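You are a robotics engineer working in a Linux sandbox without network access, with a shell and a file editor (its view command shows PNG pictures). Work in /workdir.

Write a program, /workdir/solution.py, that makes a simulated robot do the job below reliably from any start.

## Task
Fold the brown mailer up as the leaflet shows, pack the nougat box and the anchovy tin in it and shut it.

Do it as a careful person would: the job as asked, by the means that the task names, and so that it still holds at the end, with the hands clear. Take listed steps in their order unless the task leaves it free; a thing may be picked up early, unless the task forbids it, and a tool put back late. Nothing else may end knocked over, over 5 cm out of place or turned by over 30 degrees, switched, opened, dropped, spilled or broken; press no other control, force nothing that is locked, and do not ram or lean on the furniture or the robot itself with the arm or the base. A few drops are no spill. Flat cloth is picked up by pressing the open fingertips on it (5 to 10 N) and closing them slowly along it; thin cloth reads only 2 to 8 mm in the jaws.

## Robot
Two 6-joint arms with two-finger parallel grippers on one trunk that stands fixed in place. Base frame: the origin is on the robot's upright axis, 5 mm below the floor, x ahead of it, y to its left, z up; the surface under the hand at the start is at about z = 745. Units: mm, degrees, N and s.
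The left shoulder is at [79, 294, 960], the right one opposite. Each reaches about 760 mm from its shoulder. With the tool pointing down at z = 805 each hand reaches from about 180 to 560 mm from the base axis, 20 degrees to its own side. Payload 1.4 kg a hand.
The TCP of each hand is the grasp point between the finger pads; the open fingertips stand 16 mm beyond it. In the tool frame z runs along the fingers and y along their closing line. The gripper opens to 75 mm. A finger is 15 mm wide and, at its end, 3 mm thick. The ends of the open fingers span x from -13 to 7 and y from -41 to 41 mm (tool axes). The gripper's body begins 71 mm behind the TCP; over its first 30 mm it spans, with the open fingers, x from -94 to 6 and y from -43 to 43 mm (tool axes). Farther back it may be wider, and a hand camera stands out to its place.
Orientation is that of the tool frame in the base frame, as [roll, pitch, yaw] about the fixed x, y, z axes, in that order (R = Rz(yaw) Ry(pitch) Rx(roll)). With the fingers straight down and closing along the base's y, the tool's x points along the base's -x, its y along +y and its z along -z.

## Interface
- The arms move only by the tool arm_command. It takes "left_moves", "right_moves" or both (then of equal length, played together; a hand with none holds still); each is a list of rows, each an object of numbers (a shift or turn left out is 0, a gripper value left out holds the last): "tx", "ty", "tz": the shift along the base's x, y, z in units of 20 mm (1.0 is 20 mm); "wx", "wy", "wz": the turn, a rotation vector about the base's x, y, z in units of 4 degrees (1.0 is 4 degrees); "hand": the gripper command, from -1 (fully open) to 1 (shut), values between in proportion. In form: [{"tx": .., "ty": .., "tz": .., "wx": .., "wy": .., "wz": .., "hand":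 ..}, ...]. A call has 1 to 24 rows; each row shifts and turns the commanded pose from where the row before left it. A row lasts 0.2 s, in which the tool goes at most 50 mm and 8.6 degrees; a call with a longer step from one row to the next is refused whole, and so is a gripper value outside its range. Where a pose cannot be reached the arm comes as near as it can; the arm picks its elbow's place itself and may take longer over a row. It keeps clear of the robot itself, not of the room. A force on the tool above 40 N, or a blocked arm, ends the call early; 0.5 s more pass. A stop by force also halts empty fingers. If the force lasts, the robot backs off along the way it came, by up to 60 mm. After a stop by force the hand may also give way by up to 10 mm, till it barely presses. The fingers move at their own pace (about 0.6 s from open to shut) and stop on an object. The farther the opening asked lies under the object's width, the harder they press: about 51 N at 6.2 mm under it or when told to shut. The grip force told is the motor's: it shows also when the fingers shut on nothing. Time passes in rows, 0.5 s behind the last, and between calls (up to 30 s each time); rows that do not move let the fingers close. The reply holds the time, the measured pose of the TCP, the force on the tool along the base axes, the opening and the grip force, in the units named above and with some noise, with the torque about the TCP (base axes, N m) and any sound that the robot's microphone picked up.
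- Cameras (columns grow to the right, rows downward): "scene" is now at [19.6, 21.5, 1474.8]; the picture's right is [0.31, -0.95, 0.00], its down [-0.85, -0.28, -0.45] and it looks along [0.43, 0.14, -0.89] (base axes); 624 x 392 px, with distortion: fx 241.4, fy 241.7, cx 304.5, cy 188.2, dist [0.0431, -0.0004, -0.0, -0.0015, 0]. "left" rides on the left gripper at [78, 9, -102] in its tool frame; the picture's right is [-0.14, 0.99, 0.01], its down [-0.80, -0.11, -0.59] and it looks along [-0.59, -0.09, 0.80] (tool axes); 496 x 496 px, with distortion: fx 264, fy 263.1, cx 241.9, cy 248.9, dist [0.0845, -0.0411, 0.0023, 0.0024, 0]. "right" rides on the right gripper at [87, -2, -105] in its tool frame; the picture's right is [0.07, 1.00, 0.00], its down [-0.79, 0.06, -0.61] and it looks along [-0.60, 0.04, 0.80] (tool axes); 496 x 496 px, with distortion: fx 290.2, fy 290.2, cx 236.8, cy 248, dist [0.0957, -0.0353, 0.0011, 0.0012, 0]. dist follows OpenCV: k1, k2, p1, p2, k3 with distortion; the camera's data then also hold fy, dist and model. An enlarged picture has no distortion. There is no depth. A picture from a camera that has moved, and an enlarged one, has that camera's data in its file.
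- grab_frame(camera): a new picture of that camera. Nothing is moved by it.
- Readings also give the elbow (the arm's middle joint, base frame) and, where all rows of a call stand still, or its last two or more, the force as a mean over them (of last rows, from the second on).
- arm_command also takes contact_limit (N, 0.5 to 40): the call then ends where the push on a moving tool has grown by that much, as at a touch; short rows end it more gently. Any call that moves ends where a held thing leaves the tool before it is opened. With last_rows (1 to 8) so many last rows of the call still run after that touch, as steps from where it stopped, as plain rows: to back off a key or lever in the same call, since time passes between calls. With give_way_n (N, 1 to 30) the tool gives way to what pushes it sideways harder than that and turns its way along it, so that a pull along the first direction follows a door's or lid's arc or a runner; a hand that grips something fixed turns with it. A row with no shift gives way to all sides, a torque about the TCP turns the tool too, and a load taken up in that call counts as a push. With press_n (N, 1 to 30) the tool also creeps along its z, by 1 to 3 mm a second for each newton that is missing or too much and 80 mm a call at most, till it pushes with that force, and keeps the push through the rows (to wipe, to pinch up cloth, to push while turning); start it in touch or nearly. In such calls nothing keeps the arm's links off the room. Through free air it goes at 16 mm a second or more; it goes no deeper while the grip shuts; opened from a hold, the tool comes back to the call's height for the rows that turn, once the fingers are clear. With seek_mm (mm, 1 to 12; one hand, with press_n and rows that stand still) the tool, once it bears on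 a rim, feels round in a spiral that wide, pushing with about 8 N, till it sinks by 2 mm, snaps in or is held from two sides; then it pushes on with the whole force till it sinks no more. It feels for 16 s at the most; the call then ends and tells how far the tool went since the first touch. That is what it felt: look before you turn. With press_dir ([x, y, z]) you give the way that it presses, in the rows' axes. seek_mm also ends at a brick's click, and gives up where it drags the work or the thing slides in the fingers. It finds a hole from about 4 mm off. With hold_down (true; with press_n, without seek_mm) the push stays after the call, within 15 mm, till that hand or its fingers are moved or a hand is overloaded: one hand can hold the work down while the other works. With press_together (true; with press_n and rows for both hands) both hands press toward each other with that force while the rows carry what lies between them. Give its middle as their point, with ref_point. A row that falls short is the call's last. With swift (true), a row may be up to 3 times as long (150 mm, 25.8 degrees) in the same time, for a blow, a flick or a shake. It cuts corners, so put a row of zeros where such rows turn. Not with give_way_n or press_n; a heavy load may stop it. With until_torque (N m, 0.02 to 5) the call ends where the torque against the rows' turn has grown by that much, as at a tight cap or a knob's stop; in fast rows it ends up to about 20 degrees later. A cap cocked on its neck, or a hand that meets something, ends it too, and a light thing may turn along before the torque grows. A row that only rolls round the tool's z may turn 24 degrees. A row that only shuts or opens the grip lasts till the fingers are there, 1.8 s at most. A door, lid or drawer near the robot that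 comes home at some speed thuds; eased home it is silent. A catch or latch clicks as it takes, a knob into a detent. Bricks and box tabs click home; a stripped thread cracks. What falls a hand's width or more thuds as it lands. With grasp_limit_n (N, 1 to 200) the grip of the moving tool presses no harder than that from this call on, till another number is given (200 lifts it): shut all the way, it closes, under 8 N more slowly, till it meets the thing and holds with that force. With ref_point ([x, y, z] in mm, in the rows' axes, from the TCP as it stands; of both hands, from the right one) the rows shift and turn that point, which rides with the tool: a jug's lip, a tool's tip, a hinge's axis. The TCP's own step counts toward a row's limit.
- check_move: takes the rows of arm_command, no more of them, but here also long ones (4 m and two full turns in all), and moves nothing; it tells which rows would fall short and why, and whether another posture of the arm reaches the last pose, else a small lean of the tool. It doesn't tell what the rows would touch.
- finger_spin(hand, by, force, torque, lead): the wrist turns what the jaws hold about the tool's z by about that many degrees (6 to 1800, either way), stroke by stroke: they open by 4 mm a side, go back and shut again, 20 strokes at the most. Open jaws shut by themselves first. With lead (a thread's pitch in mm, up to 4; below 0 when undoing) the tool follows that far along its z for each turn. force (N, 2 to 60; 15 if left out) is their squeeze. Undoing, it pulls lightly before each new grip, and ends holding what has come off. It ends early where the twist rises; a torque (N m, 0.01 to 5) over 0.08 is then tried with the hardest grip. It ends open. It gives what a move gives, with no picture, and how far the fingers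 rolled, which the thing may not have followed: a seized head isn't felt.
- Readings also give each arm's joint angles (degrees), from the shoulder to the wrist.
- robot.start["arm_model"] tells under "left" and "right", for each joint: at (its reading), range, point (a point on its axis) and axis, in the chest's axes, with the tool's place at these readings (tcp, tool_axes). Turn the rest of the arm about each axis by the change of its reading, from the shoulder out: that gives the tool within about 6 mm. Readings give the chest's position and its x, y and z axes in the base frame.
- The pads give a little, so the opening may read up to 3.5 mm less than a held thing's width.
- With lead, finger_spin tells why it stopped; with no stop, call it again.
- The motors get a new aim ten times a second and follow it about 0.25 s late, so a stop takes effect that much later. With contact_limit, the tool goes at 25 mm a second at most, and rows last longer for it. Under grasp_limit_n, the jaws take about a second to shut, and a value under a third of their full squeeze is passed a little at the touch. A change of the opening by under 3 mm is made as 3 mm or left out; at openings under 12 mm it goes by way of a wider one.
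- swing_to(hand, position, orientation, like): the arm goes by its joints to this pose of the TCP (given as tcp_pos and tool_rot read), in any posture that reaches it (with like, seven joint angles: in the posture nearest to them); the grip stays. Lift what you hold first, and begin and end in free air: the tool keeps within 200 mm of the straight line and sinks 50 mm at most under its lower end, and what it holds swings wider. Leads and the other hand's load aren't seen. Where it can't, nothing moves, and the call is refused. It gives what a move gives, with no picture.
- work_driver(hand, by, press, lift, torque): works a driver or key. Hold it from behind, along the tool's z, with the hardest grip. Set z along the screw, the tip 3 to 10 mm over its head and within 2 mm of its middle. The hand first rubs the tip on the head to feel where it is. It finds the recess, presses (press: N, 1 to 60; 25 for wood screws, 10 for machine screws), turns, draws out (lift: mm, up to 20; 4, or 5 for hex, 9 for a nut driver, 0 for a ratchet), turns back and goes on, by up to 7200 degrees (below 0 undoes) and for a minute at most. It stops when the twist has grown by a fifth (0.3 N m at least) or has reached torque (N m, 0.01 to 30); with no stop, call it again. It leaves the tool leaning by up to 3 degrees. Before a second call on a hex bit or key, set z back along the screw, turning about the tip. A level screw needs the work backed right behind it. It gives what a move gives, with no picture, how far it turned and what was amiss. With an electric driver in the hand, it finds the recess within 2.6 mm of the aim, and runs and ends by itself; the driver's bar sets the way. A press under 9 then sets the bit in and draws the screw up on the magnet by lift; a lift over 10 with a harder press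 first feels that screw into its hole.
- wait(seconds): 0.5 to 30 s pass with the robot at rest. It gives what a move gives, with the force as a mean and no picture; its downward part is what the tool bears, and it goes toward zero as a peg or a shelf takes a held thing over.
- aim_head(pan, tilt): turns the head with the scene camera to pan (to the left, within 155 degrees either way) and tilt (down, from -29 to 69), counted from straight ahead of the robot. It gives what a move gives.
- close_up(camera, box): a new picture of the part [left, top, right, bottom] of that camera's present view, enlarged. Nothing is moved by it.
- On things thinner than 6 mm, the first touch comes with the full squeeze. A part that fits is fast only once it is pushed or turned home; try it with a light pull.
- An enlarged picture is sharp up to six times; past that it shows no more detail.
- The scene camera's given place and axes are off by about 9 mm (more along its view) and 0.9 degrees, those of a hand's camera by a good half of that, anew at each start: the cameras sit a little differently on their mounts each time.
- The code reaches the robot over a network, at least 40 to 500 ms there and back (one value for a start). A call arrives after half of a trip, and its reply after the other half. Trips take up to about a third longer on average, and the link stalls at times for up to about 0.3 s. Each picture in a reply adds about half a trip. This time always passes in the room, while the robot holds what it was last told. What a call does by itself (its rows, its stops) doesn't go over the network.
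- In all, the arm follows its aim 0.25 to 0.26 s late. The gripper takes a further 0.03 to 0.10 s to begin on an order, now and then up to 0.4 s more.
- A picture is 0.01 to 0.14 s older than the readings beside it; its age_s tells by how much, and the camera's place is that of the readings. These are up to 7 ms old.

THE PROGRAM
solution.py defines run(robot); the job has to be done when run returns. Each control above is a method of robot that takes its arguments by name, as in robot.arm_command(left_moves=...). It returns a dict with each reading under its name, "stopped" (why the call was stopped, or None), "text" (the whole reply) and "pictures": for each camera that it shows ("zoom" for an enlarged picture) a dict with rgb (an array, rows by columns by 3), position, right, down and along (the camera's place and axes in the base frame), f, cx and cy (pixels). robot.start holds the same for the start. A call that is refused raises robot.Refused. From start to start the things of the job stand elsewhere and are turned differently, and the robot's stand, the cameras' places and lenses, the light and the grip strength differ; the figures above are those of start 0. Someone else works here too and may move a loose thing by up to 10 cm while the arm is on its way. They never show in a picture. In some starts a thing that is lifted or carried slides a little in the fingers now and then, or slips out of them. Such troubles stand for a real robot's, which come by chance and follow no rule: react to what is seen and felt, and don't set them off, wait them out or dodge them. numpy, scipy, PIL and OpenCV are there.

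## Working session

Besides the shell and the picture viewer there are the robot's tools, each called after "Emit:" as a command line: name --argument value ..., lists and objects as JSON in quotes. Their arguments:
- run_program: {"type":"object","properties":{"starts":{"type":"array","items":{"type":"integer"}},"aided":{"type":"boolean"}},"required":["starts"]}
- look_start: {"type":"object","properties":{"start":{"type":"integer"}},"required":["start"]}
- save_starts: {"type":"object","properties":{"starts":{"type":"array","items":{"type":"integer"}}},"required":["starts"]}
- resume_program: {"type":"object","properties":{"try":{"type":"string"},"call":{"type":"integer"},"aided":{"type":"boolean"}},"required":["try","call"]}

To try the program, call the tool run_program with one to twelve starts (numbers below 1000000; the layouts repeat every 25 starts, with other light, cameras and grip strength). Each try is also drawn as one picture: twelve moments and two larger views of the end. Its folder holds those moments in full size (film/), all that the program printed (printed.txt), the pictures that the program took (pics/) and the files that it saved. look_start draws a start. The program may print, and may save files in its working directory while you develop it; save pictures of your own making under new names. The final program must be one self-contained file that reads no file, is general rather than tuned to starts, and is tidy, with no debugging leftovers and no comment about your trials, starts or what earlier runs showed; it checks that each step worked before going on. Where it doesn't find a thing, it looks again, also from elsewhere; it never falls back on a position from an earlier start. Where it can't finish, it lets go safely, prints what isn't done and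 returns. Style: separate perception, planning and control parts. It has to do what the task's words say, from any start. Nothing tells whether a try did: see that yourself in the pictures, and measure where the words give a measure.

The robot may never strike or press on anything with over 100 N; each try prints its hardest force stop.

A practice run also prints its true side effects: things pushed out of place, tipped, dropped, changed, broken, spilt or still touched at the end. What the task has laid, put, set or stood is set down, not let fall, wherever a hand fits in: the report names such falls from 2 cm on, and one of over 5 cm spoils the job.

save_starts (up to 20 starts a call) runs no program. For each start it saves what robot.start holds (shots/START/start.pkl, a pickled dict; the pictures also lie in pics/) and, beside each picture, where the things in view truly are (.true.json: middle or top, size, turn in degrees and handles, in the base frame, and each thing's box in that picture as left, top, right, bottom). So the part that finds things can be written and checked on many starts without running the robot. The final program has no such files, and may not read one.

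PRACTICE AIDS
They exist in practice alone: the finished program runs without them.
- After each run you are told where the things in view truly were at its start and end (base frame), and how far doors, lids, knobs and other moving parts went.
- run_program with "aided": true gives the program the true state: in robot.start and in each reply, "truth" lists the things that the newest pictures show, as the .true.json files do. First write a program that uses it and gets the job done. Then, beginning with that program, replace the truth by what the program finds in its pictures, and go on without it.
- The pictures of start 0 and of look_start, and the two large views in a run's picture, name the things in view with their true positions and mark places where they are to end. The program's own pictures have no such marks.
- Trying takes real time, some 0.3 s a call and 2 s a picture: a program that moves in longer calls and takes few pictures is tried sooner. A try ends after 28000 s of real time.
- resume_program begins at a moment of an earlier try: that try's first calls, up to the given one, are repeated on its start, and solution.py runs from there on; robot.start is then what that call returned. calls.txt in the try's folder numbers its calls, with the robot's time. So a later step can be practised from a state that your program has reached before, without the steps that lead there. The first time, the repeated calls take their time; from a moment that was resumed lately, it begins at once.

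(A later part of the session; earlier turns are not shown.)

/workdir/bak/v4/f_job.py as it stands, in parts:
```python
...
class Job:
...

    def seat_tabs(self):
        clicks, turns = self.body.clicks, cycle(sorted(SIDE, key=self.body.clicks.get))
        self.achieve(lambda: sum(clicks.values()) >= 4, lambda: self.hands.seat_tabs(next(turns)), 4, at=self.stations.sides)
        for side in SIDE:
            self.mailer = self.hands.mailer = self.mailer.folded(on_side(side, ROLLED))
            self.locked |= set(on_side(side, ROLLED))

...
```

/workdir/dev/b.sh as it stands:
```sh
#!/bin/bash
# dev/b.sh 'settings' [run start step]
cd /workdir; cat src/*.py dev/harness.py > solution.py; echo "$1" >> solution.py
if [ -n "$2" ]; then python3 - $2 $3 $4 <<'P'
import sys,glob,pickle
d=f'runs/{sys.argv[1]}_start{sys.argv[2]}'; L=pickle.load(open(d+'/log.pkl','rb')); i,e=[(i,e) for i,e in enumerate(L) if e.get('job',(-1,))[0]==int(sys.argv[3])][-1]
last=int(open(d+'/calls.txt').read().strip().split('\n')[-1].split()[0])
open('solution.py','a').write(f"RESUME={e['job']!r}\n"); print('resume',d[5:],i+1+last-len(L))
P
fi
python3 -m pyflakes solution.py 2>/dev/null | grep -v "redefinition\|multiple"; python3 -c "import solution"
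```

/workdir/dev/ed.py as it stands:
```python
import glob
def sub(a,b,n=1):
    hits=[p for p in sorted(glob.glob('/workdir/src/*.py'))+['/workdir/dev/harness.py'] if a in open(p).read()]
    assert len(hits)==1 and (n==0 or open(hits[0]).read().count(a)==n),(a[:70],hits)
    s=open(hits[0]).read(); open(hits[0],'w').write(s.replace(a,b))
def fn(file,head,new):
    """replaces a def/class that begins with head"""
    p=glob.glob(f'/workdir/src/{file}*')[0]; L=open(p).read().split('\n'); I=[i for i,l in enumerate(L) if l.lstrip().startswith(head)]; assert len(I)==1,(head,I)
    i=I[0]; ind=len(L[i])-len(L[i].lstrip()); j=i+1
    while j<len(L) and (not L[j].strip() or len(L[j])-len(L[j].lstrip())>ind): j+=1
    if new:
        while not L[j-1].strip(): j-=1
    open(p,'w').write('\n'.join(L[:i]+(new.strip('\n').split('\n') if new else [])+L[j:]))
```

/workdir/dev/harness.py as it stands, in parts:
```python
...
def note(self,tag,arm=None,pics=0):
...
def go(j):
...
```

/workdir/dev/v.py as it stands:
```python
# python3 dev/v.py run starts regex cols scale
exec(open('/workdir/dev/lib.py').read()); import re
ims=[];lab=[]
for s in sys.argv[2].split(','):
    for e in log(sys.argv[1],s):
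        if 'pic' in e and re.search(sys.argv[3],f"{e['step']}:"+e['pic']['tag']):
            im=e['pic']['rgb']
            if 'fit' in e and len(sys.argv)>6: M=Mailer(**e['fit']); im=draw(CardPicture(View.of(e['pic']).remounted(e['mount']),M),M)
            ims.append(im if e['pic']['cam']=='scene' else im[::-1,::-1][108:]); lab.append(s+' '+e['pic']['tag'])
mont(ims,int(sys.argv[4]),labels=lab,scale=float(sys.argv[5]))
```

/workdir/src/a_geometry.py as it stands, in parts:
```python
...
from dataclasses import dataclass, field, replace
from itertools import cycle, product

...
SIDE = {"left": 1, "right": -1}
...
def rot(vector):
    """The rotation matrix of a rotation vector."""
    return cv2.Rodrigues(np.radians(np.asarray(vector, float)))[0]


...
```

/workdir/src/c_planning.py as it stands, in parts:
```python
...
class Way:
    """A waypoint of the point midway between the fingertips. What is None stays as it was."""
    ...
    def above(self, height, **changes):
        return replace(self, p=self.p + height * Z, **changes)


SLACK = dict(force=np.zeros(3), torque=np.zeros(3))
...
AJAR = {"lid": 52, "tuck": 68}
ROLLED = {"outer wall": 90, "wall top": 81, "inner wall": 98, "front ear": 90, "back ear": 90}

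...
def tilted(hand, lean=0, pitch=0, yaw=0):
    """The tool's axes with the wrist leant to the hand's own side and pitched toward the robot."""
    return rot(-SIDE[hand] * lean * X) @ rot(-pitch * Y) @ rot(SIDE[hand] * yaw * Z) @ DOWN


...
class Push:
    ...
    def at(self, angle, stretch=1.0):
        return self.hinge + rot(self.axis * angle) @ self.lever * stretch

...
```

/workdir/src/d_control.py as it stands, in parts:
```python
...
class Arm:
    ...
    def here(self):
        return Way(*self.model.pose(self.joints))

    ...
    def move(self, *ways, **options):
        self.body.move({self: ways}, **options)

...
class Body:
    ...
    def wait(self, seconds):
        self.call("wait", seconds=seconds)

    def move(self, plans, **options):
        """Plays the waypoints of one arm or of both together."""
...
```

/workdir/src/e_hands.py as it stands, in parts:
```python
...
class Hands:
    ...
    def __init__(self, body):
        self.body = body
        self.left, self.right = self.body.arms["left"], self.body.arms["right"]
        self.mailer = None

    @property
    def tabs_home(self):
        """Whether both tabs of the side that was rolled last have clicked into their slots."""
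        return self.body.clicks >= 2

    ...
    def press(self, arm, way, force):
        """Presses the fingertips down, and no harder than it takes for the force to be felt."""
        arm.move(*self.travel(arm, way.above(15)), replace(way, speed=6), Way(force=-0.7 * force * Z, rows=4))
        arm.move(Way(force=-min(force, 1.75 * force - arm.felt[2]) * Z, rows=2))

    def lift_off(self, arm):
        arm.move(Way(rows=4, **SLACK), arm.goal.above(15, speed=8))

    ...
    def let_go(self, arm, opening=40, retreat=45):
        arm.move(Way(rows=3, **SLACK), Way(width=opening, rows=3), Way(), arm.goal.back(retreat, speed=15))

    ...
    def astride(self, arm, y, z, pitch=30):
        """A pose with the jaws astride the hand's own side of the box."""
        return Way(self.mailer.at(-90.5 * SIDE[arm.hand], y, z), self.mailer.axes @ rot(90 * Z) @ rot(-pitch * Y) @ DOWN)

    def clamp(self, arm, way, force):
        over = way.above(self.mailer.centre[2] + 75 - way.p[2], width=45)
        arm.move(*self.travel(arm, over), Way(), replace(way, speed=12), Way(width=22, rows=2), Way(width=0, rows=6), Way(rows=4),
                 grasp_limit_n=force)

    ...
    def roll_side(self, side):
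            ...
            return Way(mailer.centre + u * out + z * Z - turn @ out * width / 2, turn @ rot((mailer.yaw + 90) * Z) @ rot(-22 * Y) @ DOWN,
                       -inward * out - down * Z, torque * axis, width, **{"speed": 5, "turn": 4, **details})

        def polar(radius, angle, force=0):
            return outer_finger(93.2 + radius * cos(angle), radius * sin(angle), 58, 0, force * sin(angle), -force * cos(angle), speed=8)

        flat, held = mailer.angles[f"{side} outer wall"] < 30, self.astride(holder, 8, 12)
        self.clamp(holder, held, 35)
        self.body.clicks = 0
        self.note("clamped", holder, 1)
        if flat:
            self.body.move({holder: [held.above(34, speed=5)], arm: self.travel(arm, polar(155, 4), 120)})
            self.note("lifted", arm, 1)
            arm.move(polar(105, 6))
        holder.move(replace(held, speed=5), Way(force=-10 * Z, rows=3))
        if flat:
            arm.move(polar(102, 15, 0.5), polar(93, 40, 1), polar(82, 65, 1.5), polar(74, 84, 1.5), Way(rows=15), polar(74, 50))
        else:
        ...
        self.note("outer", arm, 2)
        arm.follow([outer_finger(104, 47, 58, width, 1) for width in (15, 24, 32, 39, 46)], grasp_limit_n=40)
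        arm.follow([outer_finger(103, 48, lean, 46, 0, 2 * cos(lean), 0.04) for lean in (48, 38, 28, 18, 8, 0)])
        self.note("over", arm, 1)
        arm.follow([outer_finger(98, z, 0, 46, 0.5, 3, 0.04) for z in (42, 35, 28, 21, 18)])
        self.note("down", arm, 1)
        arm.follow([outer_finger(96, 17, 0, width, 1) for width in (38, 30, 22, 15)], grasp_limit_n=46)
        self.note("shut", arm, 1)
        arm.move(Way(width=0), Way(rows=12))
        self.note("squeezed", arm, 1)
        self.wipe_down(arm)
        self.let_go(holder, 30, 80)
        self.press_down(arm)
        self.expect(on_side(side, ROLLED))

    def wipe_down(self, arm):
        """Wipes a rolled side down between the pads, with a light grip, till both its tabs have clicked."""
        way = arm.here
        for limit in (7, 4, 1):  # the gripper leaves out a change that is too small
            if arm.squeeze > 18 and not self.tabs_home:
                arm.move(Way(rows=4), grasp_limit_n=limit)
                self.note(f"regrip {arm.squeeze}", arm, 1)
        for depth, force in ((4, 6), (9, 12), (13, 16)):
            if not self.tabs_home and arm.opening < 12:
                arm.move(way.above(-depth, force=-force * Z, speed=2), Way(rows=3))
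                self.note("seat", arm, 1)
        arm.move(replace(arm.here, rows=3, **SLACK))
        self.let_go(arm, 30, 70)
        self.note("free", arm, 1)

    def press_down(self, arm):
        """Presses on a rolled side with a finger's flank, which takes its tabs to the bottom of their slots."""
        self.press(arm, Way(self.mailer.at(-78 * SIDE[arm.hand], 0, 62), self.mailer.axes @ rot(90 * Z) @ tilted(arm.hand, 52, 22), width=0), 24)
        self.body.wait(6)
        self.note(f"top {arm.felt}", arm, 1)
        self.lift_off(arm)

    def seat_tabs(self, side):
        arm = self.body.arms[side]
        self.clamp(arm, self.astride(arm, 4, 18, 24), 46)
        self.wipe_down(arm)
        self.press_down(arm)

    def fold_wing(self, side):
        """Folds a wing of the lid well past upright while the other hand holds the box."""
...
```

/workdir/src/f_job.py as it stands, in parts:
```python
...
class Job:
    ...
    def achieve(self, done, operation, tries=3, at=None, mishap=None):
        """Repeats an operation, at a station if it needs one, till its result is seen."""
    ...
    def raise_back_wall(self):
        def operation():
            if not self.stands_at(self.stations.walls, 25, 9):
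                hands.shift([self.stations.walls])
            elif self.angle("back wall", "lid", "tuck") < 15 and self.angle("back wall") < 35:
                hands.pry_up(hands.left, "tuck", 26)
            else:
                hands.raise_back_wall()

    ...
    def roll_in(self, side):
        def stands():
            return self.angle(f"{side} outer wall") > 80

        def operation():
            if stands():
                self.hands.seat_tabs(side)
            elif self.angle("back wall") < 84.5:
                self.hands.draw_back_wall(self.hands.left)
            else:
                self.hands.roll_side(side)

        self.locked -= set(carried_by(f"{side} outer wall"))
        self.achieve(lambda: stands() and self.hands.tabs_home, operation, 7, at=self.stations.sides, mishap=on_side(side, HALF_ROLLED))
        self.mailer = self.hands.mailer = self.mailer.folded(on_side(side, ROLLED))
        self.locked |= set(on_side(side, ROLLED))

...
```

```bash
cd /workdir && cut -c1-130 runs/078_*/out.txt; python3 dev/v.py 078 2000 'top|look' 3 0.8
```

```text
== 6 roll in the right side #0 t851 cpu1
. upright #5 t869 l e[-2 -1 -2] F[0 0 -10] w2.3 | 394 45 -89 bw=88 fw=86 lbe=89 lfe=85 l=-40 rbe=88 rfe=87 t=-3
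LOOK #8 t877 q0.98 402 48 -88 (+8 +3 +0 +1) bw=90 t=6
. clamped #11 t887 l e[-1 -1 0] F[0 0 0] w2.3 | 397 44 -87 lfe=88
. lifted #13 t892 r e[-4 0 0] F[0 0 0] w0.0 | 398 44 -87
. outer #19 t910 r e[0 0 2] F[0 1 0] w0.0 | 398 47 -86 rfe=88 row=83
. over #32 t927 r e[0 6 2] F[-1 0 -3] w45.5 | 397 48 -87 rbe=90 riw=12 row=90 rwt=99
. down #38 t933 r e[-2 -1 -1] F[0 0 -4] w45.7 | 397 48 -87 bw=90 riw=49
NOTE 42 ['stopped in row 1 (right hand): the held thing left the tool'] ['operation', 'roll_side']
. shut #44 t940 r e[3 4 3] F[-1 0 0] w13.9 | 397 49 -87 lfe=89 riw=103 rwt=71
. squeezed #46 t944 r e[1 1 2] F[-1 0 0] w8.5 | 397 49 -87 riw=108
. regrip 8.5 #48 t946 r e[1 2 2] F[-1 0 0] w9.2 | 397 49 -87
. seat #50 t948 r e[-1 0 2] F[0 0 -6] w9.2 | 397 49 -87 riw=103 rwt=78
NOTE 51 ['heard: click, click'] ['roll_side', 'wipe_down']
. seat #52 t951 r e[-2 -1 -5] F[0 0 -12] w9.5 | 397 49 -87 riw=100 rwt=80
. free #55 t956 r e[3 2 1] F[0 0 0] w30.2 | 397 49 -87
. top [1.1, 0.4, 22.2] #61 t975 r e[-6 -5 -11] F[0 0 -24] w0.0 | 397 49 -87 fw=88 lbe=84 lfe=85 riw=86 rwt=95
LOOK #66 t984 q0.98 405 52 -87 (+8 +3 +0 +1) fw=86 bw=92 row=90 rwt=87(94) riw=98(86)
== 7 roll in the left side #67 t987 cpu4
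. clamped #70 t996 r e[-2 0 -1] F[0 0 0] w8.8 | 397 47 -87
. lifted #72 t1002 l e[-4 0 -2] F[0 0 0] w0.0 | 395 45 -87 tilt1
. outer #78 t1020 l e[-3 -1 0] F[0 -1 0] w0.0 | 397 44 -88 lbe=89 lfe=88 liw=-2 low=80
. over #91 t1036 l e[3 -7 0] F[0 0 -3] w45.7 | 397 44 -88 lfe=90 liw=19 low=90 lwt=100
. down #97 t1043 l e[-2 -1 -2] F[0 1 -2] w45.7 | 397 44 -88 liw=51
NOTE 100 ['stopped in row 1 (left hand): the held thing left the tool'] ['operation', 'roll_side']
NOTE 102 ['stopped in row 1 (left hand): the held thing left the tool'] ['operation', 'roll_side']
. shut #104 t1054 l e[2 -5 3] F[0 1 0] w13.7 | 398 44 -88 liw=102 lwt=72
. squeezed #106 t1058 l e[2 -3 3] F[0 1 0] w8.6 | 398 44 -87 bw=88 liw=108
. regrip 9.0 #108 t1060 l e[2 -3 3] F[0 1 0] w9.2 | 398 44 -87
. seat #110 t1062 l e[-1 -1 3] F[0 0 -6] w9.4 | 398 44 -87 liw=100 lwt=80
. seat #112 t1064 l e[-1 -1 -4] F[0 0 -12] w9.5 | 398 44 -87
. seat #114 t1067 l e[-1 0 -2] F[0 0 -16] w9.4 | 398 44 -87
. free #117 t1072 l e[5 1 3] F[0 0 0] w30.2 | 398 44 -87
. top [-2.1, -0.5, 22.6] #122 t1090 l e[-7 0 -4] F[0 0 -21] w0.0 | 398 44 -87 liw=86 lwt=94 rwt=93
LOOK #127 t1099 q0.96 406 48 -87 (+8 +4 +0 +0) fw=87 lfe=90 lbe=89 low=90 lwt=85(93) liw=97(86)
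. regrip 8.7 #131 t1112 l e[-2 0 -2] F[0 0 0] w9.4 | 398 47 -87 bw=89
. seat #133 t1114 l e[-1 0 3] F[0 0 -6] w9.4 | 398 47 -87
. seat #135 t1117 l e[-1 0 -1] F[0 0 -12] w9.4 | 398 47 -87
. seat #137 t1119 l e[-2 0 2] F[0 0 -16] w9.2 | 398 47 -87
. free #140 t1125 l e[6 -2 4] F[0 0 0] w29.7 | 398 47 -87 lwt=92
. top [-0.6, -1.2, 24.3] #144 t1140 l e[-9 1 -9] F[0 0 -23] w0.0 | 398 47 -87 lwt=94
LOOK #147 t1147 q0.96 407 50 -87 (+9 +3 +0 +0) liw=96(86)
. regrip 24.8 #151 t1168 l e[0 -1 0] F[0 0 0] w8.8 | 399 49 -87
. regrip 24.4 #153 t1170 l e[0 -1 0] F[0 0 0] w8.8 | 399 49 -87
. regrip 25.0 #155 t1172 l e[0 -1 0] F[0 0 0] w8.8 | 399 49 -87
. seat #157 t1175 l e[-1 0 4] F[0 0 -6] w8.8 | 399 49 -87
. seat #159 t1177 l e[-2 0 8] F[0 0 -12] w8.8 | 399 49 -87
. seat #161 t1179 l e[-3 1 9] F[0 0 -16] w8.8 | 399 49 -87
. free #164 t1185 l e[4 -3 2] F[0 0 0] w29.9 | 399 49 -87 lwt=92
. top [-1.6, -0.8, 23.9] #168 t1199 l e[-8 1 -8] F[0 0 -22] w0.0 | 399 49 -87 lwt=94
LOOK #171 t1206 q0.96 407 52 -86 (+8 +3 +0 +1) liw=95(86)
. regrip 26.2 #175 t1217 l e[-2 -2 1] F[0 0 0] w8.8 | 399 50 -87
. regrip 25.8 #177 t1220 l e[-2 -2 1] F[0 0 0] w8.8 | 399 50 -87
. regrip 25.8 #179 t1222 l e[-2 -2 1] F[0 0 0] w8.8 | 399 50 -87
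. seat #181 t1224 l e[-1 0 4] F[0 0 -6] w8.8 | 399 50 -87
. seat #183 t1227 l e[-2 0 8] F[0 0 -12] w8.8 | 399 50 -87
. seat #185 t1229 l e[-4 0 9] F[0 0 -16] w8.8 | 399 50 -87
. free #188 t1234 l e[0 -1 2] F[0 0 0] w29.9 | 399 49 -87 lwt=92
. top [-2.1, -0.1, 23.1] #192 t1249 l e[-10 0 -7] F[0 0 -22] w0.0 | 399 49 -87 lwt=94
LOOK #195 t1256 q0.96 407 53 -86 (+8 +4 +0 +1)
. regrip 8.8 #199 t1267 l e[-1 -2 0] F[0 0 0] w9.4 | 399 49 -87
. seat #201 t1270 l e[-1 -1 3] F[0 0 -6] w9.4 | 399 49 -87
. seat #203 t1272 l e[-1 -1 -3] F[0 0 -12] w9.2 | 399 49 -86
. seat #205 t1274 l e[-2 -1 1] F[0 0 -16] w9.2 | 399 49 -86
. free #208 t1280 l e[3 -3 3] F[0 0 0] w30.2 | 398 50 -86 lwt=92
. top [-0.7, 0.1, 24.2] #212 t1295 l e[-10 0 -9] F[0 0 -24] w0.0 | 398 50 -86 lwt=94
LOOK #215 t1302 q0.96 407 53 -86 (+9 +3 +0 +0)
. regrip 8.7 #219 t1313 l e[-1 -2 2] F[0 0 0] w9.4 | 399 49 -86
. seat #221 t1315 l e[-1 -2 4] F[0 0 -6] w9.4 | 399 49 -86
. seat #223 t1318 l e[-1 -2 -2] F[0 0 -12] w9.4 | 399 48 -86
. seat #225 t1320 l e[-2 -2 -1] F[0 0 -16] w9.4 | 399 48 -86
. free #228 t1325 l e[3 -2 4] F[0 0 0] w29.9 | 400 45 -85 lwt=92
. top [-0.9, -1.5, 22.7] #232 t1340 l e[-9 -2 -7] F[0 0 -24] w0.0 | 400 45 -85 lwt=94
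LOOK #235 t1346 q0.96 409 48 -84 (+9 +3 +0 +1)
. regrip 8.7 #239 t1358 l e[-2 -3 2] F[0 0 0] w9.4 | 401 45 -85
. seat #241 t1360 l e[0 -1 4] F[0 0 -6] w9.4 | 401 45 -85
. seat #243 t1363 l e[-1 -1 -2] F[0 0 -12] w9.4 | 401 44 -84
. seat #245 t1365 l e[-2 -1 -2] F[0 0 -16] w9.4 | 401 44 -84
. free #248 t1370 l e[6 -3 5] F[0 0 0] w30.2 | 403 39 -83 lwt=92
. top [-0.7, 0.0, 23.1] #253 t1386 l e[-8 -1 -6] F[0 0 -23] w0.0 | 403 39 -83 lwt=94
LOOK #256 t1393 q0.96 412 42 -83 (+9 +3 +0 +0) lwt=95(93)
EXC Trouble('it did not take') ['<lambda>:1736', 'roll_in:1995', 'achieve:1760']
```

```bash
cd /workdir && python3 - <<'E'
exec(open('/workdir/dev/ed.py').read())
sub('from itertools import cycle, product','from itertools import product')
sub('''        arm.move(Way(width=0), Way(rows=12))
        self.note("squeezed", arm, 1)
        self.wipe_down(arm)
''','''        self.squeeze_side(arm)
''')
fn('e','def wipe_down','''
    def squeeze_side(self, arm):
        """Squeezes a rolled side till its tabs are over their slots, wipes them in with a light grip and lets go."""
        arm.move(Way(width=15), Way(rows=3), Way(width=0), Way(rows=12), grasp_limit_n=46)
        self.note("squeezed", arm, 1)
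        for limit in (7, 4, 1):  # the gripper leaves out a change that is too small
            if arm.squeeze > 18 and not self.tabs_clicked:
                arm.move(Way(rows=4), grasp_limit_n=limit)
                self.note(f"regrip {arm.squeeze}", arm, 1)
        if not self.tabs_clicked and arm.opening < 12:
            arm.move(arm.here.above(-11, force=-15 * Z, speed=1.2), Way(rows=4))
            self.note("seat", arm, 1)
        arm.move(replace(arm.here, rows=3, **SLACK))
        self.let_go(arm, 30, 70)
        self.note("free", arm, 1)
''')
fn('e','def press_down','''
    def press_side(self, arm):
        """Presses on a rolled side with a finger's flank, which takes its tabs to the bottom of their slots."""
        leaning = self.mailer.axes @ rot(90 * Z) @ tilted(arm.hand, 52, 22)
        self.press(arm, Way(self.mailer.at(-78 * SIDE[arm.hand], 0, 62), leaning, width=0), 23)
        self.body.wait(6)
        self.note(f"top {arm.felt}", arm, 1)
        self.lift_off(arm)
        self.presses += 1
''')
fn('e','def seat_tabs','''
    def seat_tabs(self, side):
        arm = self.body.arms[side]
        self.clamp(arm, self.astride(arm, 4, 18, 24), 35)
        self.squeeze_side(arm)
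        self.press_side(arm)
''')
sub('self.press_down(arm)','self.press_side(arm)')
sub('def tabs_home','def tabs_clicked')
sub('        self.body.clicks = 0\n','        self.body.clicks = self.presses = 0\n')
sub('''        self.mailer = None

    @property''','''        self.mailer = None
        self.presses = 0  # on the side that was rolled last

    @property''')
sub('''        def operation():
            if stands():''','''        def locked():
            """A click between two calls goes unheard, so a side that stays up through repeated pressing counts too."""
            return stands() and self.hands.presses >= (1 if self.hands.tabs_clicked else 3)

        def operation():
            if stands():''')
sub('self.achieve(lambda: stands() and self.hands.tabs_home, operation, 7,','self.achieve(locked, operation, 8,')
sub('"wall top": 81, "inner wall": 98','"wall top": 90, "inner wall": 89')
E
sed -i 's/def locked():/def holds():/; s/self.achieve(locked, /self.achieve(holds, /' src/f_job.py; dev/b.sh ''; grep -n "tabs_home\|wipe_down" src/*.py
```

```text
(no output)
```

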